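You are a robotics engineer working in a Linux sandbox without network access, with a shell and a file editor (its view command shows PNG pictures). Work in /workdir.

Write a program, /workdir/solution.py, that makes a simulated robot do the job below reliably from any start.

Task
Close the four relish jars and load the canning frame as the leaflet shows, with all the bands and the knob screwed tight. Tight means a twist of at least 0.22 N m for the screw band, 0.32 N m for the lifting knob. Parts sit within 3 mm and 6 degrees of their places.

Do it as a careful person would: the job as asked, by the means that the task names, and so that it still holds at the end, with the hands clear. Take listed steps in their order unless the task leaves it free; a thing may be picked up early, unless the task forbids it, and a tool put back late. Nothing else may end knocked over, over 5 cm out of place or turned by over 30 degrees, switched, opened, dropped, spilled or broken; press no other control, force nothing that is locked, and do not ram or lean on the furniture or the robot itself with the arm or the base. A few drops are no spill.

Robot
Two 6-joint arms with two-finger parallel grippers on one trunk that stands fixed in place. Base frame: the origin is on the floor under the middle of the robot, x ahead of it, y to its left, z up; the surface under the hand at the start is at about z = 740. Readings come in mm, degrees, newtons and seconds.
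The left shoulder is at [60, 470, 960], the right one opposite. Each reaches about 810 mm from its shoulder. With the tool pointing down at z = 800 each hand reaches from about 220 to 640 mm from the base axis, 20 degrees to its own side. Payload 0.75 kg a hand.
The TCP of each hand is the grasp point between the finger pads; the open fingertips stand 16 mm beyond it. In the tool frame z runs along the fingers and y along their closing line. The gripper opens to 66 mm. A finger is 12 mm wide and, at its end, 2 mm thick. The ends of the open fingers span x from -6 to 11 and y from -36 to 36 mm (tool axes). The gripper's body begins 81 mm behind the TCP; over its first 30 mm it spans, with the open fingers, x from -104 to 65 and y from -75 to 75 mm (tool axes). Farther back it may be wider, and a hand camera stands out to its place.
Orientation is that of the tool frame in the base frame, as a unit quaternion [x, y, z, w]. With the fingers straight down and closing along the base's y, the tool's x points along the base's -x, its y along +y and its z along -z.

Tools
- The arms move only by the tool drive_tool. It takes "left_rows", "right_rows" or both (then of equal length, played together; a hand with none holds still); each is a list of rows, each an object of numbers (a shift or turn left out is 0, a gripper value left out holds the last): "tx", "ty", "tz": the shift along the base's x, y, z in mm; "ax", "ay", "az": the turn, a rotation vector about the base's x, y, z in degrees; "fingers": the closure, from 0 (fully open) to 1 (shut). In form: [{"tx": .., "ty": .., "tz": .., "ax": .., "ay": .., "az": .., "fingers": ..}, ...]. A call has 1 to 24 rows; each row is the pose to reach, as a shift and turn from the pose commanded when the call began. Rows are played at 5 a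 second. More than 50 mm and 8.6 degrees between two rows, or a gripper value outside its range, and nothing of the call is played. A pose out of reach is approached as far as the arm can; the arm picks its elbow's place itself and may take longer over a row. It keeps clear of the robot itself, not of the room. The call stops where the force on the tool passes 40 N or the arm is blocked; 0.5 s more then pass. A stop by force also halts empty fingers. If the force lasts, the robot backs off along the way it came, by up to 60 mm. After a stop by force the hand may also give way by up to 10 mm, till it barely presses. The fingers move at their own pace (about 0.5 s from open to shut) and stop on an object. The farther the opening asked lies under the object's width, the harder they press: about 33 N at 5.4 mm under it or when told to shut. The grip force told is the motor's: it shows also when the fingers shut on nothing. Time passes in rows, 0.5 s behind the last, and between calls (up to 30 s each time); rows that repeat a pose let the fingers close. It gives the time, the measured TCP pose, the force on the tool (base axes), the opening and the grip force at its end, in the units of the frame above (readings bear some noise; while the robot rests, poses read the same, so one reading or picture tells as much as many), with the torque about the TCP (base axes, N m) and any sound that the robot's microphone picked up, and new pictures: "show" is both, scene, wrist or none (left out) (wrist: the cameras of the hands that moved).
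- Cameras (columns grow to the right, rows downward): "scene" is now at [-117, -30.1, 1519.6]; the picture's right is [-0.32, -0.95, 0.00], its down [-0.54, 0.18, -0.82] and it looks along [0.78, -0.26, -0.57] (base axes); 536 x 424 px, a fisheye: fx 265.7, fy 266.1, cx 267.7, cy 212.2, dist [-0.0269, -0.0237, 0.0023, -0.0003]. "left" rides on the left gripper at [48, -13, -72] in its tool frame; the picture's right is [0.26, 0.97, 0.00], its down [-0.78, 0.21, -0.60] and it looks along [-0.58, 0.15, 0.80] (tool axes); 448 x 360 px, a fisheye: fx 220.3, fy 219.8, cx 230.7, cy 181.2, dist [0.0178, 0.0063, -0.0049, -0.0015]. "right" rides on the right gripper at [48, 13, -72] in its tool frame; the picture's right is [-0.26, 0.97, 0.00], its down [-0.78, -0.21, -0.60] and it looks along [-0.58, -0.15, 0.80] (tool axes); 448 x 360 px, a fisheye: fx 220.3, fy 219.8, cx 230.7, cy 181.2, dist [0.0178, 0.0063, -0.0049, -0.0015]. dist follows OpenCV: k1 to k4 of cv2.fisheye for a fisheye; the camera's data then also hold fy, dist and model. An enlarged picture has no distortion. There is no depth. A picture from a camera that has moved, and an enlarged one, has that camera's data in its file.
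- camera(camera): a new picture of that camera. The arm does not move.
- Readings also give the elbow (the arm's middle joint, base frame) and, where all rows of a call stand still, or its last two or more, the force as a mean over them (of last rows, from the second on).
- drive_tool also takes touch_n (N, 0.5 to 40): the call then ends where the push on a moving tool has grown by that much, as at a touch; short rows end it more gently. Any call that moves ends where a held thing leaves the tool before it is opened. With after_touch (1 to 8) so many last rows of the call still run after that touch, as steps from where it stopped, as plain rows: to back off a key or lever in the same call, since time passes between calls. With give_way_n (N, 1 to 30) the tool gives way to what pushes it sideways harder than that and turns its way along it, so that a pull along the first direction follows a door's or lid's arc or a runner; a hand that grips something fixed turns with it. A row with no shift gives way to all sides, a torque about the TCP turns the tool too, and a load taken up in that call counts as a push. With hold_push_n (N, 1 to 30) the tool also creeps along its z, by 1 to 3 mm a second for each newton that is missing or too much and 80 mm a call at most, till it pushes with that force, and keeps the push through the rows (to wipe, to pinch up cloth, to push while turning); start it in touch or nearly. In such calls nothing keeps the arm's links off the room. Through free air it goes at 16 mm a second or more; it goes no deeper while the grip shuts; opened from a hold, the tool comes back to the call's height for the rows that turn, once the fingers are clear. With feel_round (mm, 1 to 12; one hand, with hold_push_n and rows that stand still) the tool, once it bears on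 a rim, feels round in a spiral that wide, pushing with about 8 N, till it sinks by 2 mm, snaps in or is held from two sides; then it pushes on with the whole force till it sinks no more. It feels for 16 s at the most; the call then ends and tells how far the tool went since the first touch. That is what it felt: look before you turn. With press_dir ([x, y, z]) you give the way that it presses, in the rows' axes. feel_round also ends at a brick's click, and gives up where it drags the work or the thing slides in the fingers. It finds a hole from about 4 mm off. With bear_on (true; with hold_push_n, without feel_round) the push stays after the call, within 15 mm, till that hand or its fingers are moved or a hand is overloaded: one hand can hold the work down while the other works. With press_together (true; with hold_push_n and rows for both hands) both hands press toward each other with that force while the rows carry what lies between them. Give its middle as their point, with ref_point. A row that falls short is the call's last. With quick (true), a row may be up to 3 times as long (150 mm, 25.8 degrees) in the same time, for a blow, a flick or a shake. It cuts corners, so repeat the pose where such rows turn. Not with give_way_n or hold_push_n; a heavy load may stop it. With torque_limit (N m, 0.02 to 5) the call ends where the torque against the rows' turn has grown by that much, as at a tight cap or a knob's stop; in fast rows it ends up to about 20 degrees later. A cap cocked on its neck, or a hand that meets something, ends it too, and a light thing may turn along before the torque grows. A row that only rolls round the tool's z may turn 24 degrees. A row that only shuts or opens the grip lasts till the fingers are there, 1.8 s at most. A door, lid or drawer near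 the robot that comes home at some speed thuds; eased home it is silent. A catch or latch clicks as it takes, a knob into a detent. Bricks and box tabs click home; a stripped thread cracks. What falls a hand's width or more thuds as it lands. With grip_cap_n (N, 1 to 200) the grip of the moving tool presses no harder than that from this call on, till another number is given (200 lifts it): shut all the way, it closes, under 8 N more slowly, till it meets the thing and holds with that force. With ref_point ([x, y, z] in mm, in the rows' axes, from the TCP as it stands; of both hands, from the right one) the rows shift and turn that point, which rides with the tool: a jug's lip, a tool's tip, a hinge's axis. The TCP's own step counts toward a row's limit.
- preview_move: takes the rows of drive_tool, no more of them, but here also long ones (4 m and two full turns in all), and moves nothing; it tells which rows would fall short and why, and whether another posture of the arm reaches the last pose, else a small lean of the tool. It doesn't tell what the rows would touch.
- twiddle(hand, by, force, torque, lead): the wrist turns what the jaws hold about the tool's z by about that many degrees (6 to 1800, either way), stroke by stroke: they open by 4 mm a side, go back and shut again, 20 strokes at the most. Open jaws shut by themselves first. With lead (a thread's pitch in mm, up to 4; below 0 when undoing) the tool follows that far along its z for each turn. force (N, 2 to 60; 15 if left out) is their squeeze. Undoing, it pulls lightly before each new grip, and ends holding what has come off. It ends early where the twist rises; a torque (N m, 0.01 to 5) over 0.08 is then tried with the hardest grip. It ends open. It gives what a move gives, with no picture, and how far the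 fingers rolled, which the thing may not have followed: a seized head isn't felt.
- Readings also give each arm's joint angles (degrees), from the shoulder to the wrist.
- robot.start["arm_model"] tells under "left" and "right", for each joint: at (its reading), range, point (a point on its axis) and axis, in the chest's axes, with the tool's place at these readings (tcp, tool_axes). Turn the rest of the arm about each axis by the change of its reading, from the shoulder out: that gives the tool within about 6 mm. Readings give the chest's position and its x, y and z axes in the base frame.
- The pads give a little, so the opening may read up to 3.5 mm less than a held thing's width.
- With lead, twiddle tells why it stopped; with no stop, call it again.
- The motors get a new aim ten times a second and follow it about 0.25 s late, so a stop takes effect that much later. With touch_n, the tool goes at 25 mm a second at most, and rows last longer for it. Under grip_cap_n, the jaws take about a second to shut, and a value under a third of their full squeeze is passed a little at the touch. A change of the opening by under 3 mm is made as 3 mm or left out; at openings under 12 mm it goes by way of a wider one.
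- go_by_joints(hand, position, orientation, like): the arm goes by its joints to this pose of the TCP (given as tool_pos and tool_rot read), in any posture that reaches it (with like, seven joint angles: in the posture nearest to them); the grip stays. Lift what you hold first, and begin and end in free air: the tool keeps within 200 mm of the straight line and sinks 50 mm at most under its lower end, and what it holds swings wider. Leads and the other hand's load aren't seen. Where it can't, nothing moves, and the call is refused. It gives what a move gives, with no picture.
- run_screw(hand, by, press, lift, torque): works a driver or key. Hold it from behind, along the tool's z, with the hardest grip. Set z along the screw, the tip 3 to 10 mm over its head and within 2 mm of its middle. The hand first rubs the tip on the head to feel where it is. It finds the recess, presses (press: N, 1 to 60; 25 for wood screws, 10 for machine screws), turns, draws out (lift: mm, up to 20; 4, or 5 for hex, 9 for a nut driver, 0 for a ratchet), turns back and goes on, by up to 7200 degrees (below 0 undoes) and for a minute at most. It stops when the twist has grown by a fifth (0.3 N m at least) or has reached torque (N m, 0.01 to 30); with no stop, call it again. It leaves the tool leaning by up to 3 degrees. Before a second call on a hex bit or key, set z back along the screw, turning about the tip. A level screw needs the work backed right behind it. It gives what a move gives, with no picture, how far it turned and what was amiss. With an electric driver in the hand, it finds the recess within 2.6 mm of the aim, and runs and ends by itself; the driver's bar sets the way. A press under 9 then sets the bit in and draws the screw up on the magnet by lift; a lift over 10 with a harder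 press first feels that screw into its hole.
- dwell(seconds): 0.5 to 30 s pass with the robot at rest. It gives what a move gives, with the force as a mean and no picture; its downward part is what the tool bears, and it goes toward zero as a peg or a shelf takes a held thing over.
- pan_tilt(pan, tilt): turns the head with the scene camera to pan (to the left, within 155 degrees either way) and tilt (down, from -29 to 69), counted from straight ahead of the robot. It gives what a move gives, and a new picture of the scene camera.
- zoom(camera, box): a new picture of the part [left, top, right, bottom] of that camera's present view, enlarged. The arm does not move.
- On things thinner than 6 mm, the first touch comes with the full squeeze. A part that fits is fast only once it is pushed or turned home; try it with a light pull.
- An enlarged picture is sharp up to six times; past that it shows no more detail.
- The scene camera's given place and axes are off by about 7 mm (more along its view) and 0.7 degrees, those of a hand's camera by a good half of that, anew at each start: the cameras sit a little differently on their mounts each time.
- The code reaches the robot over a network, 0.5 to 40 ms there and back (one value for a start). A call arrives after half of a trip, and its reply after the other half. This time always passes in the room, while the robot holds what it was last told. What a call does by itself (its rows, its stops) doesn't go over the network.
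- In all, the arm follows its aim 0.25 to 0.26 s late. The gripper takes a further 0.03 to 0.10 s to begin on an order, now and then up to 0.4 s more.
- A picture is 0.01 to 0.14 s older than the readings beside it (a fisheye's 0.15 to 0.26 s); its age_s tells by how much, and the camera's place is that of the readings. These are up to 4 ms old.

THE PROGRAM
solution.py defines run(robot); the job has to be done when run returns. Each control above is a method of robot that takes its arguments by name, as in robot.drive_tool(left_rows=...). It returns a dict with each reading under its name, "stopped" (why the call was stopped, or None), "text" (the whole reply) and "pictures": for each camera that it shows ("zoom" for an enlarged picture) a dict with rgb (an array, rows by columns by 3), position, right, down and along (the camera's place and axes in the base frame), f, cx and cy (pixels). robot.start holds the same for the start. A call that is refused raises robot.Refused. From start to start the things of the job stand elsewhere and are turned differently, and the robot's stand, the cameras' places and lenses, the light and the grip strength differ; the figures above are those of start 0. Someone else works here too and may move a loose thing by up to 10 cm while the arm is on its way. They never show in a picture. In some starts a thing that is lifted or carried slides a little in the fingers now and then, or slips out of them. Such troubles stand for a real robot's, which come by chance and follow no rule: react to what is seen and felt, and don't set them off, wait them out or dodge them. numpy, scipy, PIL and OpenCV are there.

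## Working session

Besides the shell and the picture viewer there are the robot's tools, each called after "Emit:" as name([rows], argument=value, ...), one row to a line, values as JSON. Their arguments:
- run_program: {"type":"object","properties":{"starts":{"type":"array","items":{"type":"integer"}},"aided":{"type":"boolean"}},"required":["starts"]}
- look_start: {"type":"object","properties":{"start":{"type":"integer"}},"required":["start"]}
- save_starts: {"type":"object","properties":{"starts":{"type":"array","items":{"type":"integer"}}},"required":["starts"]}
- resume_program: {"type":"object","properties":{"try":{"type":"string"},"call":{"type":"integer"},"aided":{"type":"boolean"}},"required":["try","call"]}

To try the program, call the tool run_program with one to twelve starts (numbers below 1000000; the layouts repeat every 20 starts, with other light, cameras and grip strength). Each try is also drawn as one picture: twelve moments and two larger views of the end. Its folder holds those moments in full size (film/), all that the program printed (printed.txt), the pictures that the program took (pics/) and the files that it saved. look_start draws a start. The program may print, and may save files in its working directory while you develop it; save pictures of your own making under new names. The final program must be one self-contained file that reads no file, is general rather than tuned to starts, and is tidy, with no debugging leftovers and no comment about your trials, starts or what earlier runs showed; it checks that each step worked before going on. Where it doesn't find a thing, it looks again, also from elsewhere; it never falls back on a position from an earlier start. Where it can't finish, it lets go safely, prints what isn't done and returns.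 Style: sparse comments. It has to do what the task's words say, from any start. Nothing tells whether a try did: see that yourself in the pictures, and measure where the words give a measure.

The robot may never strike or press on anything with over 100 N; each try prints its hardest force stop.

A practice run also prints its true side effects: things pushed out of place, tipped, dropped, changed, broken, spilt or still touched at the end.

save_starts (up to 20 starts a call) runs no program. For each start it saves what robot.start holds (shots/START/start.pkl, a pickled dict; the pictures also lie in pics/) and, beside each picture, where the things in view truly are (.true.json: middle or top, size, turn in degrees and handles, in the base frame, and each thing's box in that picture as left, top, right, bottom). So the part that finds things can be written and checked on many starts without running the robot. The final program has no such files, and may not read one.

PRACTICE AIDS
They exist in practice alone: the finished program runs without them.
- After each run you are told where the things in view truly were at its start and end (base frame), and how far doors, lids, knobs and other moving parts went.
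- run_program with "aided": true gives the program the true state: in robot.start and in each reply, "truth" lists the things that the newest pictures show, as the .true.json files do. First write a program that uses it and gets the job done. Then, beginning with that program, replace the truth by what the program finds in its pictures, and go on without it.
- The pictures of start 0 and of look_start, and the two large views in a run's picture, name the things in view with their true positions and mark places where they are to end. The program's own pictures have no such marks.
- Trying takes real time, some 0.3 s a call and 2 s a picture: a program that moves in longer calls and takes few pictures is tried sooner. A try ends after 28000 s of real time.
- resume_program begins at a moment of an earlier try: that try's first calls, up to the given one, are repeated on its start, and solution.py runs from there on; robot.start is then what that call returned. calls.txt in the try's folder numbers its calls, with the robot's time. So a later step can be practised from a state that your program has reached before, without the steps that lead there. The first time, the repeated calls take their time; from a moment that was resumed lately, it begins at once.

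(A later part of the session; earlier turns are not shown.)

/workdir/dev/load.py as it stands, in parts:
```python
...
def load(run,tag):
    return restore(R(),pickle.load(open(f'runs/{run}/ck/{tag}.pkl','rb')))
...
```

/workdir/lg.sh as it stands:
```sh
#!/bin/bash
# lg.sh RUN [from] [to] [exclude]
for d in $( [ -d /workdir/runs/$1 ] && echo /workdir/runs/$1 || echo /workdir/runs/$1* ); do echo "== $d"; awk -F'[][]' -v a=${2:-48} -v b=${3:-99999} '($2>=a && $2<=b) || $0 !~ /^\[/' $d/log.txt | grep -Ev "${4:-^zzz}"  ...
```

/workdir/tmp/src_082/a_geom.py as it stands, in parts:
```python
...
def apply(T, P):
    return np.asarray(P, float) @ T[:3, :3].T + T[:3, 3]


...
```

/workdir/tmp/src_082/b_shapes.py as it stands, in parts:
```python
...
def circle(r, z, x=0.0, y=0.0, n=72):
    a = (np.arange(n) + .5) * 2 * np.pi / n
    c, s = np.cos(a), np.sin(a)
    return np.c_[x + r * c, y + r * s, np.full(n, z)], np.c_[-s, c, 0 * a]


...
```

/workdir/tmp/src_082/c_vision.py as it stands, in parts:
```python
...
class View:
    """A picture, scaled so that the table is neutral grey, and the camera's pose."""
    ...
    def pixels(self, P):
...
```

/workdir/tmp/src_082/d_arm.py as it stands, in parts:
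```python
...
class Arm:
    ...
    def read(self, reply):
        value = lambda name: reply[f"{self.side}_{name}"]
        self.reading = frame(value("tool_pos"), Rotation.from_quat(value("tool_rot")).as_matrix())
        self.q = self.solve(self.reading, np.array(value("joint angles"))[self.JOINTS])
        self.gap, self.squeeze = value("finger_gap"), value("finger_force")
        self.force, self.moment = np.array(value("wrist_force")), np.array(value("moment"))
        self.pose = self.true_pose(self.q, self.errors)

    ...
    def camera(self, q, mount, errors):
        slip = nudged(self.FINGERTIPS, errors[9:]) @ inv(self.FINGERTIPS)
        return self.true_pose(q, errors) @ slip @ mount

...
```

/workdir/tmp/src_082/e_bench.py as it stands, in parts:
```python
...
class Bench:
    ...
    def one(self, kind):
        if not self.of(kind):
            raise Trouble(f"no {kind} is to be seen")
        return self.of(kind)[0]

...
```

```bash
cd /workdir && ./lg.sh 082_start181 585 800 'JUDGE|^ |peck|home|stock' | cut -c1-170
```

```text
== /workdir/runs/082_start181
[585] touch [0.2 0.6 1.4] [-3.3 1.2 7.1]
[588] m ring 0.80 [-0.8 0.6 2.1 1.6] err [4.9 3.9 2.1] tilt 1/0
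[588] m ring 0.81 [-0.2 0. 0.9 2.7] err [4.9 3.9 2.1] tilt 1/0
[588] sits ring [-0.4 -0.4 0.1] [0.7 -0.5]
[588] CHECKPOINT ring3 clock 719.3 real 1157
[588] fetch ring [431.6 -135.4 743.4] right False G(30,10,0,-59.30129245473064)
[593] m ring 0.99 [-0.6 -0.3 1.3 -0.1] err [6.2 -0.1 -0.3] tilt 12/12
[595] m ring 0.99 [-0. 0.2 0.6 -0. ] err [6.2 0.1 0.3] tilt 13/12
[599] at grasp ring G(30,10,0,-59.30129245473064) [-0.2 0.3 5.7] [-8.2 -6.2 10.4]
[599] TROUBLE the fingers met something above the ring ['place_ring', 'fetch', 'take', 'close_on']
[613] HUNT ring [432.2 -135.9 747.3] 1.0 [431.3 -136.4 745.1] tilt 13 err [5.3 -0.8 0.1] tilt 13/12
[613] fetch ring [431.3 -136.4 745.1] right False G(30,10,0,-67.92371994965872)
[615] m ring 0.99 [-0.3 0.4 -0.5 -0. ] err [6.1 -0.4 -0.4] tilt 12/12
[617] m ring 0.99 [0.2 0.4 0.8 -0. ] err [6.2 -0. 0.4] tilt 13/12
[621] at grasp ring G(30,10,0,-67.92371994965872) [-0. -0.1 5.7] [-6.2 -6.7 10.2]
[621] TROUBLE the fingers met something above the ring ['place_ring', 'fetch', 'take', 'close_on']
[635] HUNT ring [432.2 -136. 747.4] 1.0 [431.3 -136. 745. ] tilt 12 err [5.3 -0.5 -0. ] tilt 12/12
[635] fetch ring [431.3 -136. 745. ] right False G(15,10,0,-63.521225500151345)
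[637] m ring 1.00 [-0.1 0.3 -0.1 -0. ] err [6.4 -0.2 -0.2] tilt 12/12
[639] m ring 1.00 [-0.1 -0.2 0.6 -0. ] err [6.3 -0.4 0.4] tilt 13/12
[644] at grasp ring G(15,10,0,-63.521225500151345) [-0.7 -0.4 5.7] [-11.7 -10.7 20. ]
[644] TROUBLE the fingers met something above the ring ['place_ring', 'fetch', 'take', 'close_on']
[658] HUNT ring [432.3 -136.4 747.4] 1.0 [431.4 -136.1 745. ] tilt 12 err [5.4 -0.5 -0. ] tilt 12/12
[658] fetch ring [431.4 -136.1 745. ] right False G(15,15,0,-54.61592910113918)
[660] m ring 1.00 [-0.1 0.3 -0. -0. ] err [6.4 -0.3 -0.1] tilt 12/12
[662] m ring 1.00 [-0. -0.1 0.3 -0. ] err [6.4 -0.3 0.2] tilt 12/12
[668] at grasp ring G(15,15,0,-54.61592910113918) [0. 0.4 5.4] [-5.1 -3.3 7.6]
[668] TROUBLE the fingers met something above the ring ['place_ring', 'fetch', 'take', 'close_on']
[682] HUNT ring [432.4 -136.3 747.2] 1.0 [431.3 -136.2 745.1] tilt 13 err [5.3 -0.6 0.1] tilt 13/12
[682] fetch ring [431.3 -136.2 745.1] right False G(75,10,0,-5.584407946535017)
[684] m ring 1.00 [0.2 -0.5 0.2 0. ] err [5.5 -0. 0.3] tilt 13/12
[686] m ring 0.98 [-0.2 -0.1 -0.1 -0. ] err [5.3 -0.1 0.2] tilt 13/12
[692] at grasp ring G(75,10,0,-5.584407946535017) [-0.4 -0.6 4. ] [-8.7 -8.9 13.4]
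[692] TROUBLE the fingers met something above the ring ['place_ring', 'fetch', 'take', 'close_on']
[706] HUNT ring [431.3 -136.1 747.2] 1.0 [431.2 -136.2 745.2] tilt 13 err [5.2 -0.6 0.1] tilt 13/12
[706] fetch ring [431.2 -136.2 745.2] right False G(-120,15,180,-34.87152732315106)
[708] m ring 0.98 [-0.2 0.4 -0. 0.2] err [5.2 -0.1 0.1] tilt 11/12
[710] m ring 0.96 [0.6 0.1 -0.1 -0.1] err [5.7 0.1 0.1] tilt 6/12
[715] at grasp ring G(-120,15,180,-34.87152732315106) [1. 0.5 4.1] [1.5 1.3 9. ]
[715] TROUBLE the fingers met something above the ring ['place_ring', 'fetch', 'take', 'close_on']
[729] HUNT ring [431.7 -135.9 747.1] 1.0 [431.4 -136. 745.1] tilt 12 err [5.4 -0.4 0. ] tilt 12/12
[729] fetch ring [431.4 -136. 745.1] right False G(30,15,0,-64.06100522609599)
[731] m ring 1.00 [-0.3 0.2 -0.5 -0.1] err [6.3 -0.2 -0.5] tilt 12/12
[733] m ring 1.00 [-0.2 0. 0.8 -0. ] err [6.1 -0.1 0.3] tilt 12/12
[737] at grasp ring G(30,15,0,-64.06100522609599) [-1.1 -0.8 4.9] [-14.9 -12.8 22.5]
[737] TROUBLE the fingers met something above the ring ['place_ring', 'fetch', 'take', 'close_on']
[751] HUNT ring [432.1 -136.1 747.3] 1.0 [431.3 -136.1 745.1] tilt 13 err [5.3 -0.5 0.1] tilt 13/12
[751] fetch ring [431.3 -136.1 745.1] right False G(30,10,0,-59.124648685756334)
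[753] m ring 1.00 [0.7 0.4 -1. -0. ] err [6. -0.1 -0.9] tilt 12/12
[755] m ring 1.00 [0.1 0.1 1.2 -0. ] err [6. -0. 0.3] tilt 13/12
[759] at grasp ring G(30,10,0,-59.124648685756334) [-0.3 -0.2 5.7] [-7.9 -7.2 11.3]
[759] TROUBLE the fingers met something above the ring ['place_ring', 'fetch', 'take', 'close_on']
[773] HUNT ring [432. -136. 747.3] 1.0 [431.4 -136. 745.1] tilt 12 err [5.5 -0.5 0. ] tilt 12/12
[773] fetch ring [431.4 -136. 745.1] right False G(-105,10,180,176.56855037918405)
[775] m ring 0.99 [0. 0.2 -0.5 -0. ] err [5.5 -0.3 -0.5] tilt 12/12
[777] m ring 0.99 [0.2 0.2 0.6 -0. ] err [5.6 -0.1 0.2] tilt 12/12
[783] at grasp ring G(-105,10,180,176.56855037918405) [0.2 0.2 1.5] [-3.6 -2.9 8.2]
[786] grip ring 0.99 [0.5 -1.7 2.5 -0.2] err [5.9 0.1 -1.3] tilt 13/13 [0.4 -22.5 16.5]
[786] grip ring 0.99 [0.2 -1.7 3.6 -0.2] err [5.6 0. -0.3] tilt 13/13 [0.8 -22.1 15.5]
[793] set down ring [0.6 0.7 -2.4] [-4. -3.2 6.4]
[800] fetch ring [499.1 -49.3 740. ] left False G(-45,30,0,150.08498783504203)
```

```bash
cd /workdir && export OMP_NUM_THREADS=1 && python pic.py 3 420 082_start181:593 082_start181:595 082_start181:777 && head -30 runs/082_start181/log.txt | grep -E "rails|ring|leaflet" | cut -c1-150; grep -n "def furniture" -A 14 src/*.py; grep -n "BULKS" src/b_shapes.py src/a_geom.py | head
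```

```text
[60] rails [429.8  21.2 740. ] 
src/b_shapes.py:199:def furniture(right, left):
src/b_shapes.py-200-    """The rails, the wall, and the leaflet that leans on it between these two edges."""
src/b_shapes.py-201-    return Bulk([], [[(x - 3, -144, 0), (x + 3, 144, 8)] for x in (-11, 11)] + [[(366, -1500, -50), (600, 1500, 900)]]
src/b_shapes.py-202-                + [[(294 + z / 6.5, right, -50), (400, left, z + 52)] for z in range(0, 300, 50)])
src/b_shapes.py-203-
src/b_shapes.py-204-
src/b_shapes.py-205-# The rails are the landmark of the table: its top, the leaflet and the wall are given from their middle.
src/b_shapes.py-206-TOP = np.array([(-80, -630), (370, 470)])
src/b_shapes.py-207-BULKS = {
src/b_shapes.py-208-    "base": Bulk([(0, 4.1, 0, 118)], [[(-85, -85, 0), (85, 85, 15.5)]]),
src/b_shapes.py-209-    "plate": Bulk([(0, 9.9, 30, 50)], [[(-81, -81, 0), (81, 81, 30)]]),
src/b_shapes.py-210-    "jar": Bulk([(0, 28.2, 0, 57), (0, 23.7, 57, 71.5), (0, 19.3, 71.5, 75)]),
src/b_shapes.py-211-    "ring": Bulk([(19.7, 23.6, 0, 4)]),
src/b_shapes.py-212-    "lid": Bulk([(0, 16.5, 0, 6), (0, 23.4, 6, 12)]),
src/b_shapes.py-213-    "band": Bulk([(0, 26.8, 0, 19)]),
src/b_shapes.py:207:BULKS = {
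```

View /workdir/tmp/a.png

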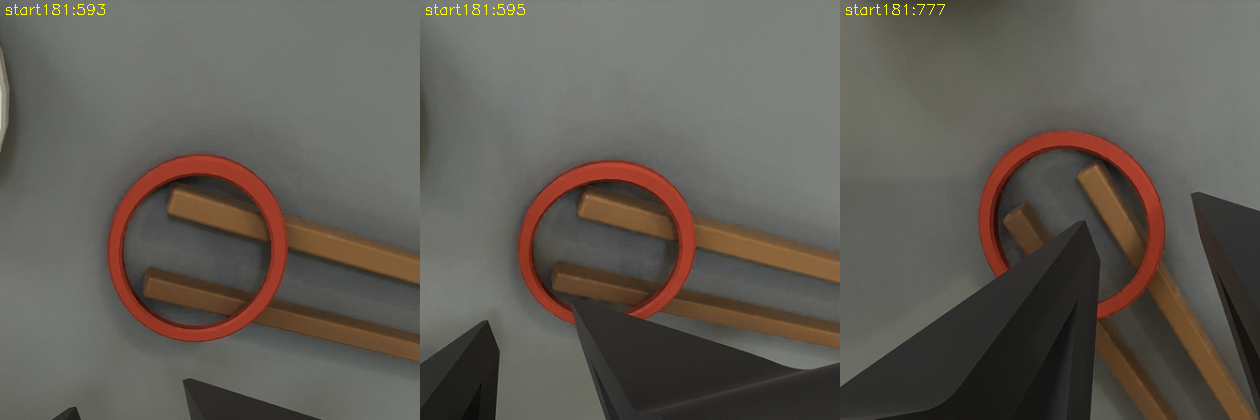

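```bash
cd /workdir && sed -n 140,228p src/b_shapes.py; cat src/e_bench.py
```

```text
                            + [segment((83.3, -8, z), (83.3, 8, z), 4) for z in (0, 3)])
                   + [circle(r, 17.7, n=40) for r in (4.7, 11.9)], [(12, 4, 17, 6)], cross_solid),
    "knob": Shape(20, 24, [(BLACK, [(0, 0), (9.5, 0), (9.5, 12), (18.2, 12), (18.2, 19.5), (14.8, 24), (0, 24)])],
                  [circle(9.5, 0, n=40), circle(18.2, 12), circle(18.2, 19.5), circle(14.8, 24)],
                  [(18.2, 12, 19.5, 5), (9.5, 0, 12, 4)]),
    "rails": Shape(145, 8, [], [segment((x, -144, z), (x, 144, z), 60) for x in (-14, -8, 8, 14) for z in (0, 8)]
                   + [segment((x - 3, y, 8), (x + 3, y, 8), 10) for x in (-11, 11) for y in (-144, 144)],
                   solid=rails_solid),
    "leaflet": Shape(215, 60, [], [segment((0, -214, 0), (0, 214, 0), 30)]
                     + [segment((0, y, 0), (10, y, 60), 20) for y in (-214, 214)], solid=leaflet_solid),
}


# ---------------------------------------------------------------- keeping clear

class Bulk:
    """The room a thing takes: upright tubes (r0, r1, z0, z1) and boxes (two corners)."""

    def __init__(self, tubes=(), boxes=()):
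        self.tubes, self.boxes = tubes, np.array(boxes, float).reshape(-1, 2, 3)
        self.radius = max([t[1] for t in tubes] + [norm(np.abs(b[:, :2]).max(0)) for b in self.boxes])
        rims = [circle(r, z, n=int(r) + 6)[0] for _, r, *heights in tubes for z in heights]
        self.points = np.vstack(rims + [lattice(*b, 12) for b in self.boxes if b[1, 2] < 40] + [(0, 0, 0)])

    def distance(self, P, enough):
        """The least signed distance of the points, given as three rows, unless that is more than enough."""
        low, high = P.min(1) - max(enough, 0), P.max(1) + max(enough, 0)
        gaps = [np.maximum(a[:, None] - P, P - b[:, None]) for a, b in self.boxes if (a < high).all() and (b > low).all()]
        for r0, r1, z0, z1 in self.tubes:
            if z1 > low[2]:
                r = np.sqrt(P[0] ** 2 + P[1] ** 2)
                gaps.append(np.array([np.maximum(r - r1, r0 - r if r0 else -r1), np.maximum(z0 - P[2], P[2] - z1)]))
        for gap in gaps:
            deepest = gap.max(0).min()
            enough = min(enough, deepest if deepest < 0 else np.sqrt(np.square(np.maximum(gap, 0)).sum(0).min()))
        return float(enough)


def lattice(low, high, step):
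    ticks = [np.linspace(a, b, int(np.ceil((b - a) / step)) + 1) for a, b in zip(low, high)]
    return np.stack(np.meshgrid(*ticks), -1).reshape(-1, 3)


@lru_cache(maxsize=None)
def hand_points(opening):
    """Points on the fingers, the camera and the gripper's body, in the tool's frame."""
    depth = (-81, -45, -20, 16)
    fingers = []
    for z in np.linspace(-81, 16, 21):
        x0, x1, y0, y1 = (np.interp(z, depth, v) for v in ((-32, -28, -14, -2.5), (32, 29, 19, 9), (3, 3, 2.5, 0),
                                                           (36, 23, 14, 1.5)))
        fingers.append(lattice((x0, y0, z), (x1, y1, z), 8) + (0, opening / 2, 0))
    fingers = np.vstack(fingers)
    return np.vstack([fingers, fingers * (1, -1, 1), lattice((32, -32, -81), (66, 32, -62), 10),
                      lattice((-38, -76, -81), (38, 76, -81), 10), lattice((-106, -28, -81), (-38, 28, -81), 10),
                      lattice((-40, -76, -115), (66, 76, -115), 30), lattice((-122, -28, -145), (-122, 28, -100), 30),
                      lattice((-40, -40, -230), (40, 40, -160), 80)])


def furniture(right, left):
    """The rails, the wall, and the leaflet that leans on it between these two edges."""
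    return Bulk([], [[(x - 3, -144, 0), (x + 3, 144, 8)] for x in (-11, 11)] + [[(366, -1500, -50), (600, 1500, 900)]]
                + [[(294 + z / 6.5, right, -50), (400, left, z + 52)] for z in range(0, 300, 50)])


# The rails are the landmark of the table: its top, the leaflet and the wall are given from their middle.
TOP = np.array([(-80, -630), (370, 470)])
BULKS = {
    "base": Bulk([(0, 4.1, 0, 118)], [[(-85, -85, 0), (85, 85, 15.5)]]),
    "plate": Bulk([(0, 9.9, 30, 50)], [[(-81, -81, 0), (81, 81, 30)]]),
    "jar": Bulk([(0, 28.2, 0, 57), (0, 23.7, 57, 71.5), (0, 19.3, 71.5, 75)]),
    "ring": Bulk([(19.7, 23.6, 0, 4)]),
    "lid": Bulk([(0, 16.5, 0, 6), (0, 23.4, 6, 12)]),
    "band": Bulk([(0, 26.8, 0, 19)]),
    "cross": Bulk([(0, 12, 0, 18)], [[(-83.3, -8, 0), (83.3, 8, 3)], [(-8, -83.3, 0), (8, 83.3, 3)]]),
    "knob": Bulk([(0, 9.5, 0, 12), (0, 18.2, 12, 24)]),
    "rails": furniture(-400, 220),
}


def clearance(P, parts, enough=40.0):
    """How far these points stay from the parts, up to a distance that is enough."""
    P = np.ascontiguousarray(P.T)
    low, high = P[:2].min(1), P[:2].max(1)
    middles = np.reshape([part.at[:2] for part in parts], (-1, 2))
    for part, away in zip(parts, np.linalg.norm(np.clip(middles, low, high) - middles, axis=1)):
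        if away < part.bulk.radius + enough + 20:
            enough = part.bulk.distance(part.pose[:3, :3].T @ (P - part.at[:, None]), enough)
    return enough


# ---------------------------------------------------------------- the cameras' picture of the table

class Head:
    """The scene camera."""

    def __init__(self, robot):
        self.robot, self.grey, self.lens = robot, None, None
        self.errors, self.expected, self.spread = np.zeros(6), np.zeros(6), np.array([7, 7, 7, .7, .7, .7])

    def face_table(self, tilt):
        self.lens = View(self.robot.pan_tilt(pan=0, tilt=tilt)["pictures"]["scene"])
        self.grey = table_grey(self.lens)

    def camera(self, q, mount, errors):
        return nudged(mount, errors)

    def picture(self, point, radius):
        reply = self.robot.zoom(camera="scene", box=self.lens.box(point, radius))
        view = View(reply["pictures"]["zoom"], self.grey)
        view.owner, view.q, view.mount = self, None, view.pose
        view.pose = self.camera(None, view.mount, self.errors)
        return view

    def tiles(self):
        return [self.picture(np.array([520, y, TABLE]), 235) for y in (435, 145, -145, -435)]


def table_grey(view):
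    spots = square_grid(400, 10) * (.3, 1, 0) + (540, 0, TABLE)
    uv = view.pixels(spots)[None]
    colours = view.sample(uv)[0][view.shows(uv)[0]]
    tint = np.ptp(colours, axis=1) / colours.max(1)
    return np.median(colours[tint <= np.median(tint)], 0)


def tune(views, covariance):
    """Sets the errors of the cameras' owners so that they explain where the views were taken from."""
    owners = list({v.owner: None for v in views})
    cuts = np.cumsum([len(o.errors) for o in owners])[:-1]
    wobble = np.concatenate([(.5, .5, .5, .15, .15, .15) if v.q is not None else (.1, .1, .1, .03, .03, .03)
                             for v in views])
    whiten = inv(np.linalg.cholesky(covariance + np.diag(wobble ** 2)))
    expected, spread = (np.concatenate(x) for x in zip(*[(o.expected, o.spread) for o in owners]))

    def misses(x):
        errors = dict(zip(owners, np.split(x, cuts)))
        off = np.concatenate([offset(v.pose, v.owner.camera(v.q, v.mount, errors[v.owner])) for v in views])
        return np.r_[whiten @ off, (x - expected) / spread]

    best = least_squares(misses, np.concatenate([o.errors for o in owners]), loss="soft_l1", f_scale=2,
                         diff_step=None, max_nfev=12)
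    for owner, errors in zip(owners, np.split(best.x, cuts)):
        owner.errors = errors


def align(view, parts, pivot, turns, half):
    """Lays a view whose pose is only roughly known on the parts; gives the share of edges that agree."""
    start = view.pose
    near = [p for p in parts if view.faces(p) and norm(p.at - view.eye) < 430]
    outlines = [o for o in (Outline(view, p, parts) for p in near) if len(o) > 8]
    if len(outlines) < 2:
        return 0.0
    shifts, best = square_grid(half, 2.5), (-1, start)
    for turn in turns:
        view.pose = nudged(frame(pivot), np.array([0, 0, 0, 0, 0, turn])) @ frame(-pivot) @ start
        scores = sum(o.scores(shifts, 2.5) * len(o) ** .5 for o in outlines)
        if scores.max() > best[0]:
            best = scores.max(), frame(-shifts[scores.argmax()]) @ view.pose
    view.pose = best[1]
    copies = [Part(p.kind, p.pose) for p in near]
    loose = {p: (p.pose, (1.2, 1.2, .3 + 1.5 * (p.kind == "ring"), .1, .1, 1)) for p in copies}
    outlines, _ = fit([view], {**loose, view: (start, (12, 12, 8, 5, 5, 5))}, spans=(9, 8, 6, 4, 3, 3, 2, 2))
    return float(np.mean([o.support() for o in outlines])) if outlines else 0.0


class Bench:
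    """What stands where, as far as the cameras have shown."""
    COUNTS = {"base": 1, "jar": 4, "band": 4, "knob": 1, "ring": 4, "plate": 1, "lid": 4, "cross": 1}
    VIEWPOINTS = [(480, 28, 0), (420, 42, -70), (570, 16, -30), (560, 38, 40), (400, 14, 90), (500, 30, 150)]

    def __init__(self, robot):
        self.robot = robot
        self.left, self.right = self.arms = Arm(robot, "left"), Arm(robot, "right")
        self.head, self.parts, self.lost, self.decoys = Head(robot), [], [], []
        self.unrest, self.dice = 0, np.random.default_rng(0)

    def of(self, kind):
        return [p for p in self.parts if p.kind == kind]

    def one(self, kind):
        if not self.of(kind):
            raise Trouble(f"no {kind} is to be seen")
        return self.of(kind)[0]

    def loose(self, kind):
        return [p for p in self.of(kind) if not p.on]

    def stack(self, root):
        return [root] + [q for p in self.parts if p.on is root for q in self.stack(p)]

    def shift(self, root, motion):
        for part in self.stack(root):
            part.pose = motion @ part.pose

    def lose(self, part):
        self.parts.remove(part)
        self.lost.append(part)

    def doubt(self, part):
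        """Has a part searched for anew; if that has not helped before, from close by and in any posture."""
        part.fallen |= self.unrest > 0
        self.lose(part)
        self.decoys.append(part)

    def likeliest(self, part, motions, rate, enough=1.0):
        """Rates a part after each of these motions and keeps the best outcome; tells whether any was fair."""
        before, best = [p.pose for p in self.parts], (.4, None)
        for motion in motions:
            self.shift(part, motion)
            best = max(best, (rate(), [p.pose for p in self.parts]), key=lambda outcome: outcome[0])
            self.restore(before)
            if best[0] > enough:
                break
        self.restore(best[1] or before)
        return best[1] is not None

    def restore(self, poses):
        for part, pose in zip(self.parts, poses):
            part.pose = pose

    @property
    def top(self):
        return self.one("rails").at[:2] + TOP

    def ready(self, arm):
        return frame((420, 380 * arm.sign, 1020), pointing(-14 * arm.sign))

    def park(self, arm):
        if not arm.parked:
            arm.jump(frame((200, 700 * arm.sign, 1050), pointing(58 * arm.sign)))
            arm.parked = True

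    def use(self, arm):
        self.park(self.right if arm is self.left else self.left)
        if arm.parked:
            arm.jump(self.ready(arm))
            arm.parked = False

    def measure(self, views, root, aside, held=None, freed=None):
        """Fits a part with all that it bears, and tells how well the edges agree.

        freed is one of these parts and the spread of its pose, if that is the one to be judged."""
        stack = self.stack(root)
        before = [p.pose for p in stack]
        loose = {p: (p.pose, (.8, .8, .02, .02, .02, .1) if p.kind == "jar" else (.4, .4, .02, .02, .02, .5))
                 for p in stack}
        loose[root] = resting(root, aside, .1 if views[0].owner is self.head else 1.2)
        if freed:
            loose[freed[0]] = freed[0].pose, freed[1]
        if held:
            loose[held] = held.pose, (1.5, 1.5, 1.5, 1, 1, 1)
        outlines, _ = fit(views, loose, self.parts, CLOSING_IN)
        share = agreement(outlines, self.stack(freed[0]) if freed else stack)
        note("measure", freed[0] if freed else root, loose, outlines, views, share)
        if share <= .4:
            for part, pose in zip(stack, before):
                part.pose = pose
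        elif not root.aslant:
            self.shift(root, upright(root.pose, root.level) @ inv(root.pose))
        return share

    def vacant(self, part):
        """Whether a part could stand where it is thought to."""
        points = apply(part.pose, np.vstack([part.bulk.points, part.bulk.points * (1, 1, .3)]))
        if any(p.kind == part.kind and norm(p.at - part.at) < 8 for p in self.decoys):
            return False
        return all(clearance(points, [p], 0) > (-12 if p.kind == "rails" else -6)
                   and (p.kind == "rails" or norm(p.at - part.at) > 14) for p in self.parts)

    def find(self, views, kind, count, area):
        """Adds those of the likeliest places to the parts that bear a closer look."""
        tried = []
        for pose in likely_places(views, kind, area):
            part = Part(kind, pose)
            if all(norm(part.at - other) > 14 for other in tried) and self.vacant(part):
                tried.append(part.at)
                if self.measure(views, part, 10) > .55 and self.vacant(part):
                    self.parts.append(part)
                    count, tried = count - 1, tried[:-1]
                if count == 0 or len(tried) > 6:
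                    return

    def find_frame(self, views):
        base = self.one("base")
        for pose in [base.pose] + list(islice(likely_places(views, "base", self.top), 6)):
            turn = wrap(yaw_of(pose) - yaw_of(base.pose), 90)
            motion = standing(*pose[:3, 3], yaw_of(base.pose) + turn) @ inv(base.pose)
            self.shift(base, motion)
            if self.measure(views, base, 10) > .5:
                return
            self.shift(base, inv(motion))

    def find_rails(self, views):
        self.find(views, "rails", 1, np.array([(250, -150), (560, 350)]))
        rails = self.one("rails")
        shifts = np.outer(np.arange(-80, 81), rails.pose[:3, 1])
        scores = Outline(self.head.picture(rails.at, 260), rails).scores(shifts, 1.5)
        rails.pose = frame(shifts[scores.argmax()]) @ rails.pose
        self.measure(views, rails, 6)

    def find_leaflet(self, views):
        rails = self.one("rails")
        leaflet = Part("leaflet", rails.pose @ frame((298, -90, 0)))
        leaflet.pose = frame(seek(views, [leaflet], self.parts, 90)) @ leaflet.pose
        if self.measure(views, leaflet, 10) > .5:
            middle = apply(inv(rails.pose), leaflet.at)[1]
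            rails.bulk = furniture(middle - 219, middle + 219)

    def take_stock(self, views, kinds=COUNTS):
        """Confirms the parts that are still where they were, and searches for the others."""
        if not self.of("rails"):
            self.find_rails(views)
        self.find_leaflet(views)
        for part in [p for p in self.parts if p.kind != "rails" and not p.on]:
            if any(v.faces(part) for v in views) and self.measure(views, part, 6) < .5:
                if len(self.stack(part)) > 1:
                    self.find_frame(views)
                else:
                    self.lose(part)
        for kind in kinds:
            if len(self.of(kind)) < self.COUNTS[kind]:
                self.find(views, kind, self.COUNTS[kind] - len(self.of(kind)), self.top)
        note("stock", [len(self.of(kind)) for kind in self.COUNTS])

    def survey(self, kinds=COUNTS):
        for arm in self.arms:
            self.park(arm)
        tiles = self.head.tiles()
        self.take_stock(tiles, kinds)
        return tiles

    def passable(self, arm, path, points, margin=3):
        """Whether the arm can follow a path, and keeps so far from the leaflet and the wall."""
        return arm.passes(path) and all(clearance(apply(T, points), self.of("rails")) > margin for T in path)

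    def sweep(self, arm):
        """Leads the open hand over its half of the table, and halts at each viewpoint."""
        self.use(arm)
        for farthest, turn, roll in self.VIEWPOINTS:
            for reach in range(farthest, 330, -25):
                facing = -turn * arm.sign
                place = arm.shoulder * (1, 1, 0) + reach * heading(facing) + (950 if reach < 540 else 925) * UP
                T = frame(place, pointing(facing, max(0, reach - 540) / 3, roll * arm.sign))
                there, back = arm.path(arm.pose, T, 40), arm.path(T, self.ready(arm), 40)
                if self.passable(arm, there + back, hand_points(66), 35):
                    arm.follow(there, fingers=0)
                    yield arm.picture()
                    break
        arm.move(self.ready(arm), 40)

    def search_by_hand(self, kind):
        for arm in self.arms:
            if missing := self.COUNTS[kind] - len(self.of(kind)):
                self.find([arm.hide_fingers(view, 66) for view in self.sweep(arm)], kind, missing, self.top)

    def look_round(self, arm):
        pictures, fingers, matched = [], [], []
        arm.grey, arm.errors = None, arm.expected.copy()
        for view in self.sweep(arm):
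            pictures.append(view)
            if len(pictures) % 2 == 0:
                fingers.append(arm.picture(apply(arm.pose, (3, 0, 12)), 46))
        arm.find_fingers(fingers)
        for view in pictures:
            view.pose = arm.camera(view.q, view.mount, arm.errors)
            arm.hide_fingers(view, 66)
        arm.grey = np.median([table_grey(view) for view in pictures], 0)
        for view in pictures:
            view.rgb /= np.float32(arm.grey)
            view.pose = arm.camera(view.q, view.mount, arm.errors)
            search = ((-1.5, 0, 1.5), 15) if matched else (np.arange(-8, 9, 2), 40)
            share = align(view, self.parts, arm.true_pose(view.q, arm.errors)[:3, 3], *search)
            note("align", arm.side, round(share, 2), offset(view.pose, arm.camera(view.q, view.mount, arm.errors)))
            if share > .6:
                matched.append(view)
                tune(matched, np.diag(np.tile(np.square((2, 2, 1.5, .5, .5, .5)), len(matched))))
        if len(matched) < 3:
            raise Trouble(f"the {arm.side} hand's camera could not be matched with the table")
        return matched

    def calibrate(self, views):
        """Learns from the parts on the table where the hands and cameras truly are."""
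        loose = {v: (v.pose, (40, 40, 40, 10, 10, 10)) for v in views}
        loose.update({p: (p.pose, (30, 30, 3, 8, 8, .1)) if p.kind == "ring"
                      else (upright(p.pose, TABLE), (30, 30, .05, .05, .05, 20)) for p in self.parts})
        _, covariance = fit(views, loose, spans=(6, 4, 4, 3, 3, 2))
        n = 6 * len(views)
        tune(views, covariance[:n, :n])
        for view in views:
            loose[view] = view.owner.camera(view.q, view.mount, view.owner.errors), (.5, .5, .5, .15, .15, .15)
        fit(views, loose, spans=(3, 2))
        for arm in self.arms:
            arm.pose = arm.true_pose(arm.q, arm.errors)
        note("calibrated", np.max([np.abs(offset(view.pose, loose[view][0])) for view in views], 0))

    def look(self, arm, root, half=0, aside=3.0, point=None, radius=None):
        """Measures a part, and with it the held one, in an enlarged picture of the hand's camera."""
        point = apply(root.pose, (0, 0, .6 * root.shape.height)) if point is None else point
        view = arm.hide_fingers(arm.picture(point, radius or 1.5 * root.shape.radius + 10), arm.gap)
        if arm.held:
            arm.held.pose = arm.pose @ arm.grip

        def rate():
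            if half:
                self.shift(root, frame(seek([view], self.stack(root), self.parts, half)))
            return self.measure([view], root, aside, arm.held)

        turns = (0, 8, -8, 16, -16) if half and root.kind in SQUARE else (0,)
        if not self.likeliest(root, [standing(*root.at, turn) @ frame(-root.at) for turn in turns], rate, .6):
            raise Trouble(f"the {root.kind} is not where it was")
        if arm.held:
            arm.grip = inv(arm.pose) @ arm.held.pose

    def check_grip(self, arm):
        """Measures how the part lies in the fingers; tells how far it has slid toward their tips."""
        part = arm.held
        part.pose = expected = arm.pose @ arm.grip
        middle = apply(part.pose, (0, 0, .6 * part.shape.height))
        view = arm.hide_fingers(arm.picture(middle, 1.5 * part.shape.radius + 14), arm.gap)
        tilt, outline = {"ring": 10, "knob": 1}.get(part.kind, 4), Outline(view, part, self.parts)
        starts = [expected]
        if len(outline) > 8:
            slides = lattice((-14, 0, -4), (14, 0, 22), 1.5) @ arm.pose[:3, :3].T
            starts.append(frame(slides[outline.scores(slides, 3).argmax()]) @ expected)
        best = .4, None
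        for start, handicap in zip(starts, (0, .05)):
            part.pose = start
            outlines, _ = fit([view], {part: (start, (2, 2, 2, tilt, tilt, 3))}, self.parts, (16, 12, 8, 6, 4, 3, 2, 2))
            note("grip", part, {part: (expected,)}, outlines, [view], agreement(outlines, [part]))
            if agreement(outlines, [part]) - handicap > best[0]:
                best = agreement(outlines, [part]), part.pose
        if best[1] is None:
            raise Trouble(f"the {part.kind} does not lie in the fingers as it should")
        part.pose = best[1]
        arm.grip = inv(arm.pose) @ part.pose
        return (part.at - expected[:3, 3]) @ arm.pose[:3, 2]
```

```bash
cd /workdir && export OMP_NUM_THREADS=1 && for r in runs/0{64,68,74,76,80,82}_start*; do s=${r##*start}; echo "$((s%20)) $s $(grep -m1 '\] rails' $r/log.txt | cut -d' ' -f3-) $(grep -m1 '\] leaflet' $r/log.txt | cut -d' ' -f3-)"; done | sort -n | tr -s ' ' | column -c 200 | head -50; cat dev/load.py; ls runs/082_start181/pics | head -12
```

```text
import os,glob,json,pickle,sys,time,traceback
for f in sorted(glob.glob('src/[a-g]_*.py')): exec(open(f).read())
exec(open('dev/devlib.py').read().split('_call=Arm.call')[0])
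def note(*a): pass
class R: pass
def load(run,tag):
    return restore(R(),pickle.load(open(f'runs/{run}/ck/{tag}.pkl','rb')))
import zlib
from PIL import Image
def stream(f):
    out=[]
    with open(f,'rb') as h:
        while True:
            try: out.append(pickle.load(h))
            except EOFError: return out
_idx={}
def picture(run,crc):
    if run not in _idx:
        c=f'tmp/crc_{run}.pkl'
        if not os.path.exists(c): pickle.dump({zlib.crc32(np.ascontiguousarray(np.array(Image.open(f).convert('RGB'))).tobytes()):f for f in glob.glob(f'runs/{run}/pics/*.png')},open(c,'wb'))
        _idx[run]=pickle.load(open(c,'rb'))
    f=_idx[run].get(crc)
    if not f: return None
    d=json.load(open(f[:-4]+'.json')); d['rgb']=np.array(Image.open(f).convert('RGB')); return d
def rebuild(run,r):
    p=picture(run,r['crc'])
    if p is None: return None
    v=View(p,r['grey']); v.pose=r['pose']; v.clear=np.frombuffer(zlib.decompress(r['mask']),np.uint8).reshape(v.clear.shape).copy()
    P=[Part(k,T) for k,T,l,o in r['parts']]
    for p,(k,T,l,o) in zip(P,r['parts']): p.level=l; p.on=None if o is None else P[o]
    return v,P,dict(zip(P,r['loose']))
def true_of(r,p):
    c=[t for t in r['truth'] if KIND.get(t['name'])==p.kind]
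    t=min(c,key=lambda t:norm(t['centre'][:2]-p.at[:2])) if c else None
    return t if t and norm(t['centre'][:2]-p.at[:2])<25 else None
000_left.json
000_left.png
000_right.json
000_right.png
000_scene.json
000_scene.png
004_scene.json
004_scene.png
005_zoom.json
005_zoom.png
006_zoom.json
006_zoom.pngbash: column: command not found
```

```bash
cd /workdir && cat src/c_vision.py | sed -n 60,260p
```

```text
        half = int(np.clip(radius / norm(point - self.eye) * self.focal[0], 30, 150))
        middle = np.clip(self.pixels(np.array(point, float)), half, self.size - half).astype(int)
        return [*(middle - half).tolist(), *(middle + half).tolist()]

    def sample(self, uv, image=None):
        uv = np.clip(uv, -9, 9999).astype(np.float32)
        return cv2.remap(self.rgb if image is None else image, uv[..., 0], uv[..., 1], cv2.INTER_LINEAR)

    def faces(self, part):
        r, h = part.shape.radius * .7, part.shape.height
        P = apply(part.pose, [(0, 0, 0), (0, 0, h), (r, 0, h), (-r, 0, h), (0, r, h), (0, -r, h)])
        return bool(self.shows(self.pixels(P)[None]).any())

    def hide(self, corners):
        """Leaves out what lies behind the hull of these points."""
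        t = np.linspace(0, 1, 7)[:, None, None, None]
        uv = self.pixels((corners[:, None] * t + corners * (1 - t)).reshape(-1, 3))
        cv2.fillConvexPoly(self.clear, cv2.convexHull(np.clip(uv, -3000, 3000).astype(np.int32)), 0)

    def shows(self, uv):
        return self.sample(uv.reshape(-1, uv.shape[-2], 2), self.clear).reshape(uv.shape[:-1]) > 0


def first_hits(eye, P, parts):
    """Material, owner and depth beyond P of what the rays from the eye through P meet."""
    rays = unit(P - eye)
    material, owner, depth = np.zeros(len(P), int), np.full(len(P), -1), np.full(len(P), 1e3)
    for k, part in enumerate(parts):
        shape = part.shape
        to_middle = part.middle - P
        reach, abreast = np.hypot(shape.radius, shape.height / 2), np.sum(to_middle * rays, 1)
        near = np.flatnonzero((np.linalg.norm(np.cross(to_middle, rays), axis=1) < reach) & (abreast < reach + 90))
        if not len(near):
            continue
        depths = np.c_[abreast[near, None] + np.arange(-reach, reach, 1.4), np.tile(np.arange(-10, 10, .5), (len(near), 1))]
        start, way = apply(inv(part.pose), P[near]), rays[near] @ part.pose[:3, :3]
        met = shape.material(start[:, None] + way[:, None] * depths[..., None])
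        depths[(met == 0) | (depths < -np.linalg.norm(P[near] - eye, axis=1)[:, None])] = 1e3
        first = np.arange(len(near)), depths.argmin(1)
        nearer = depths[first] < depth[near]
        i = near[nearer]
        material[i], owner[i], depth[i] = met[first][nearer], k, depths[first][nearer]
    return material, owner, depth


class Outline:
    """The edge points of a part that a view should show, and the colour step at each."""

    def __init__(self, view, part, others=(), every=1):
        self.view, self.part = view, part
        parts = [part] + [p for p in others if p is not part]
        local, along = part.shape.edges(apply(inv(part.pose), view.eye))
        shown = np.flatnonzero(view.shows(view.pixels(apply(part.pose, local))[None])[0])[::every]
        local, along = local[shown], along[shown]
        P = apply(part.pose, local)
        side = unit(np.cross(P - view.eye, along @ part.pose[:3, :3].T))
        (m0, o0, d0), (m1, o1, d1) = (first_hits(view.eye, P + s * .4 * side, parts) for s in (1, -1))
        keep = (np.where(d0 < d1, o0, o1) == 0) & (np.minimum(d0, d1) < 4) & (np.maximum(d0, d1) > -1) & (m0 != m1)
        step = (COLOURS[m0] - COLOURS[m1])[keep]
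        hue = step - step.mean(1, keepdims=True)
        tinted = np.linalg.norm(hue, axis=1) > .25
        step[tinted] = hue[tinted] + .15 * (step - hue)[tinted]
        self.cue = unit(step)
        self.either_way = np.isin(np.maximum(m0, m1)[keep], (METAL, FLANK, GLASS, MIRROR))
        self.cue[self.either_way] = 3 ** -.5
        self.local, self.along, self.side = local[keep], along[keep], side[keep] @ part.pose[:3, :3]

    def __len__(self):
        return len(self.local)

    def project(self):
        pose, view = self.part.pose, self.view
        P = apply(pose, self.local)
        uv = view.pixels(P)
        slope = np.stack([view.pixels(P + .1 * e) - uv for e in np.eye(3)], 2) * 10
        tangent = unit(np.einsum("nij,nj->ni", slope, self.along @ pose[:3, :3].T))
        normal = tangent[:, ::-1] * (1, -1)
        gain = np.einsum("ni,nij->nj", normal, slope)
        sign = np.sign(np.sum(gain * (self.side @ pose[:3, :3].T), 1))[:, None]
        return P, uv, normal * sign, gain * sign

    def strength(self, ahead, behind):
        rise = np.sum((ahead - behind) * self.cue[:, None], 2) / ((ahead + behind).mean(2) / 2 + .25)
        return np.where(self.either_way[:, None], np.abs(rise), rise)

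    def measure(self, span):
        """For each point, how many pixels off its edge lies, and how distinct it is."""
        P, uv, normal, gain = self.project()
        steps = np.arange(-span - 2, span + 3.)
        spots = uv[:, None] + normal[:, None] * steps[:, None]
        colours, shown = self.view.sample(spots), self.view.shows(spots)
        rise = np.sum((colours[:, 2:] - colours[:, :-2]) * self.cue[:, None], 2)
        rise /= colours.mean((1, 2))[:, None] + .25
        rise = np.where(self.either_way[:, None], np.abs(rise), rise) * shown[:, 1:-1]
        peak = (rise[:, 1:-1] >= rise[:, :-2]) & (rise[:, 1:-1] > rise[:, 2:])
        best = (rise[:, 1:-1] * peak * np.exp(-.5 * (steps[2:-2] / span) ** 2)).argmax(1)
        n = np.arange(len(P))
        a, b, c = (rise[n, best + k] for k in range(3))
        off = steps[best + 2] + np.clip(.5 * (c - a) / np.maximum(2 * b - a - c, 1e-6), -.5, .5)
        return P, gain, off, np.clip(b * peak[n, best] / .08 - .25, 0, 1)

    def support(self):
        """The share of the points that lie on an edge of the right kind."""
        if len(self) < 8:
            return 0.0
        _, _, off, clarity = self.measure(4)
        return float(np.mean(clarity * (np.abs(off) < 1.5)))

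    def scores(self, shifts, width):
        """Edge evidence for the part moved by each of the shifts."""
        P, _, normal, _ = self.project()
        uv = self.view.pixels(P[:, None] + shifts)
        image = cv2.GaussianBlur(self.view.rgb, (0, 0), .6 * width)
        ahead, behind = (self.view.sample(uv + s * width * normal[:, None], image) for s in (1, -1))
        return np.mean(np.tanh(self.strength(ahead, behind) / .25) * self.view.shows(uv), 0)

    def votes(self, poses, width):
        """Edge evidence, summed over the points, for the part in each of some poses near its own."""
        view = self.view
        image = cv2.GaussianBlur(view.rgb, (0, 0), .6 * width * view.focal[0] / norm(self.part.at - view.eye))
        a, b = (view.pixels(placed(poses, self.local + s * width * self.side)) for s in (1, -1))
        strength = self.strength(view.sample(a, image), view.sample(b, image))
        return np.sum(np.tanh(strength / .25) * view.shows(a) * view.shows(b), 0)


def square_grid(half, step):
    ticks = np.arange(-half, half + step / 2, step)
    x, y = np.meshgrid(ticks, ticks)
    return np.c_[x.ravel(), y.ravel(), np.zeros(x.size)]


def seek(views, parts, others, half):
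    """The level shift, up to half either way, that lays the parts best on the pictures."""
    outlines = [o for o in (Outline(v, p, others) for v in views for p in parts if v.faces(p)) if len(o) > 8]
    if not outlines:
        return np.zeros(3)
    step = max(1.0, half / 14)
    shifts = square_grid(half, step)
    width = max(1.5, step * views[0].focal[0] / norm(parts[0].at - views[0].eye))
    scores = np.average([o.scores(shifts, width) for o in outlines], 0, [len(o) for o in outlines])
    return shifts[np.argmax(scores - .07 * np.linalg.norm(shifts, axis=1) / half)]


CLOSING_IN = 10, 8, 6, 4, 3, 3, 2, 2


def fit(views, loose, others=(), spans=(8, 6, 4, 3, 2, 2)):
    """Moves parts and views till the parts' edges lie on the pictures' edges.

    loose maps each to its prior: a pose and the spread of its six coordinates. A part takes along what it bears.
    Returns the outlines and the covariance that is left."""
    column = {thing: slice(6 * k, 6 * k + 6) for k, thing in enumerate(loose)}
    stiffness = np.concatenate([1 / np.square(np.array(spread, float)) for _, spread in loose.values()])
    priors = {thing: pose for thing, (pose, _) in loose.items()}
    parts = [p for p in loose if isinstance(p, Part)]
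    scene = parts + [p for p in others if p not in loose]
    outlines, hessian = [], np.diag(stiffness)
    for turn, span in enumerate(spans):
        if turn in (0, len(spans) // 2):
            outlines = [Outline(v, p, scene) for v in views for p in parts if v.faces(p)]
            outlines = [o for o in outlines if len(o) > 5]
        if not outlines:
            break
        rows, offs, weights = [], [], []
        for o in outlines:
            P, gain, off, clarity = o.measure(span)
            row = np.zeros((len(P), len(stiffness)))
            for part in (p for p in o.part.bearers if p in loose):
                row[:, column[part]] = np.c_[gain, np.radians(np.cross(P - part.at, gain))]
            if o.view in column:
                row[:, column[o.view]] = -np.c_[gain, np.radians(np.cross(P - o.view.eye, gain))]
            rows.append(row), offs.append(off), weights.append(clarity)
        A, off, clarity = np.vstack(rows), np.concatenate(offs), np.concatenate(weights)
        strayed = np.concatenate([offset(thing.pose, priors[thing]) for thing in loose])
        step = np.zeros(len(stiffness))
        for scale in np.array([.8, .5, .35, .3]) * span:
            w = clarity / (1 + ((off - A @ step) / scale) ** 2) ** 2 / max(1.0, span / 3) ** 2
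            hessian = A.T @ (A * w[:, None]) + np.diag(stiffness)
            step = np.linalg.solve(hessian, A.T @ (w * off) - stiffness * strayed)
        for thing in loose:
            motion = nudged(thing.pose, step[column[thing]]) @ inv(thing.pose)
            thing.pose = motion @ thing.pose
            for rider in (p for p in parts if thing in p.bearers[1:]):
                rider.pose, priors[rider] = motion @ rider.pose, motion @ priors[rider]
    return outlines, inv(hessian)


def agreement(outlines, parts):
    """The share of the parts' edge points that the pictures bear out."""
    own = [o for o in outlines if o.part in parts]
    return sum(o.support() * len(o) for o in own) / max(sum(len(o) for o in own), 25)


def resting(part, aside, rise):
    """The prior of a part whose place is known to within so much."""
    if part.aslant:
        return part.pose, (aside, aside, 3, 10, 10, 5)
    return upright(part.pose, part.level), (aside, aside, rise, rise / 4, rise / 4, 5)


def likely_places(views, kind, area):
```

```bash
cd /workdir && export OMP_NUM_THREADS=1 && for r in runs/0{74,76,80,82}_start*; do s=${r##*start}; echo "$((s%20)) $s $(grep -m1 '\] rails' $r/log.txt | cut -d' ' -f3-)"; done | sort -n | tr -s ' ' | paste - - - - | cut -c1-190
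cat > tmp/rl.py <<'EOF'
exec(open('dev/load.py').read())
ims=[]
for run in sys.argv[1:]:
    job=load(run,'begun'); rails=job.one('rails')
    f=sorted(glob.glob(f'runs/{run}/pics/*_zoom.png'))
    best=None
    for g in f[:6]:
        d=json.load(open(g[:-4]+'.json')); d['rgb']=np.array(Image.open(g).convert('RGB')); v=View(d); v.pose=job.head.camera(None,v.pose,job.head.errors)
        uv=v.pixels(apply(rails.pose,[(0,-170,0),(0,170,0)])); m=np.minimum(uv,np.array(d['rgb'].shape[1::-1])-uv).min()
        if best is None or m>best[0]: best=m,v,d,uv
    _,v,d,uv=best; im=d['rgb'][...,::-1].copy()
    for x in(-11,11):
        for y in(-144,144): cv2.circle(im,tuple(v.pixels(apply(rails.pose,(x,y,8))).round().astype(int).tolist()),2,(0,255,0),-1)
    c=uv.mean(0).astype(int); im=cv2.getRectSubPix(im,(420,110),tuple(map(float,c))); im=cv2.resize(im,None,fx=1.6,fy=1.6); cv2.putText(im,run,(4,14),0,.5,(0,255,255),1); ims.append(im)
cv2.imwrite('tmp/a.png',np.vstack([np.hstack(ims[k:k+2]) for k in range(0,len(ims),2)]))
EOF
python tmp/rl.py 082_start181 080_start161 082_start182 082_start171 082_start174 082_start178 082_start188 082_start176
```

```text
0 120 [428.5 46.3 740. ] 	0 160 [429.3 51.4 740. ] 	1 121 [430.9 -2.1 740. ] 	1 161 [429.9 18.4 740. ] 
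1 181 [429.8 21.2 740. ] 	1 61 [435.5 -5.3 740. ] 	2 122 [426.5 50. 740. ] 	2 162 [426.7 47.7 740. ] 
2 182 [425. 49.4 740. ] 	2 42 [424.9 51.9 740. ] 	3 123 [426.9 100.1 740. ] 	3 163 [428.3 100.4 740. ] 
3 43 [427. 102. 740.] 	3 63 [427.3 101.7 740. ] 	4 124 [428.7 150.9 740. ] 	4 164 [429. 151. 740.] 
4 44 [428.4 155.5 740. ] 	4 64 [431.8 154.2 740. ] 	5 165 [427.8 204.1 740. ] 	6 166 [381.2 95.3 740. ] 
7 127 [426. 144.8 740. ] 	7 167 [425. 144.5 740. ] 	8 128 [424.7 0.1 740. ] 	8 168 [423.2 -0.5 740. ] 
8 188 [425.4 1.1 740. ] 	9 129 [425.8 48.8 740. ] 	9 169 [425.1 45.7 740. ] 	9 49 [426.3 45.6 740. ] 
10 130 [428.5 150.7 740. ] 	10 170 [426.1 150.9 740. ] 	11 171 [323.5 46.9 740. ] 	12 172 [327.1 55.2 740. ] 
13 173 [376.5 98.3 740. ] 	13 53 [378.7 99.3 740. ] 	14 174 [327.5 -4.6 740. ] 	15 135 [428.3 101.1 740. ] 
15 175 [428.3 102.7 740. ] 	15 55 [428.8 99.7 740. ] 	16 176 [373. 47.5 740. ] 	16 56 [376.6 50.9 740. ] 
17 137 [420.1 46.6 740. ] 	17 177 [425.8 50.6 740. ] 	17 197 [424.6 54. 740. ] 	17 57 [421.7 49.1 740. ] 
18 138 [414.2 48.9 740. ] 	18 178 [417.8 44.3 740. ] 	18 58 [417.2 46.5 740. ] 	19 179 [377.2 98. 740. ] 
```

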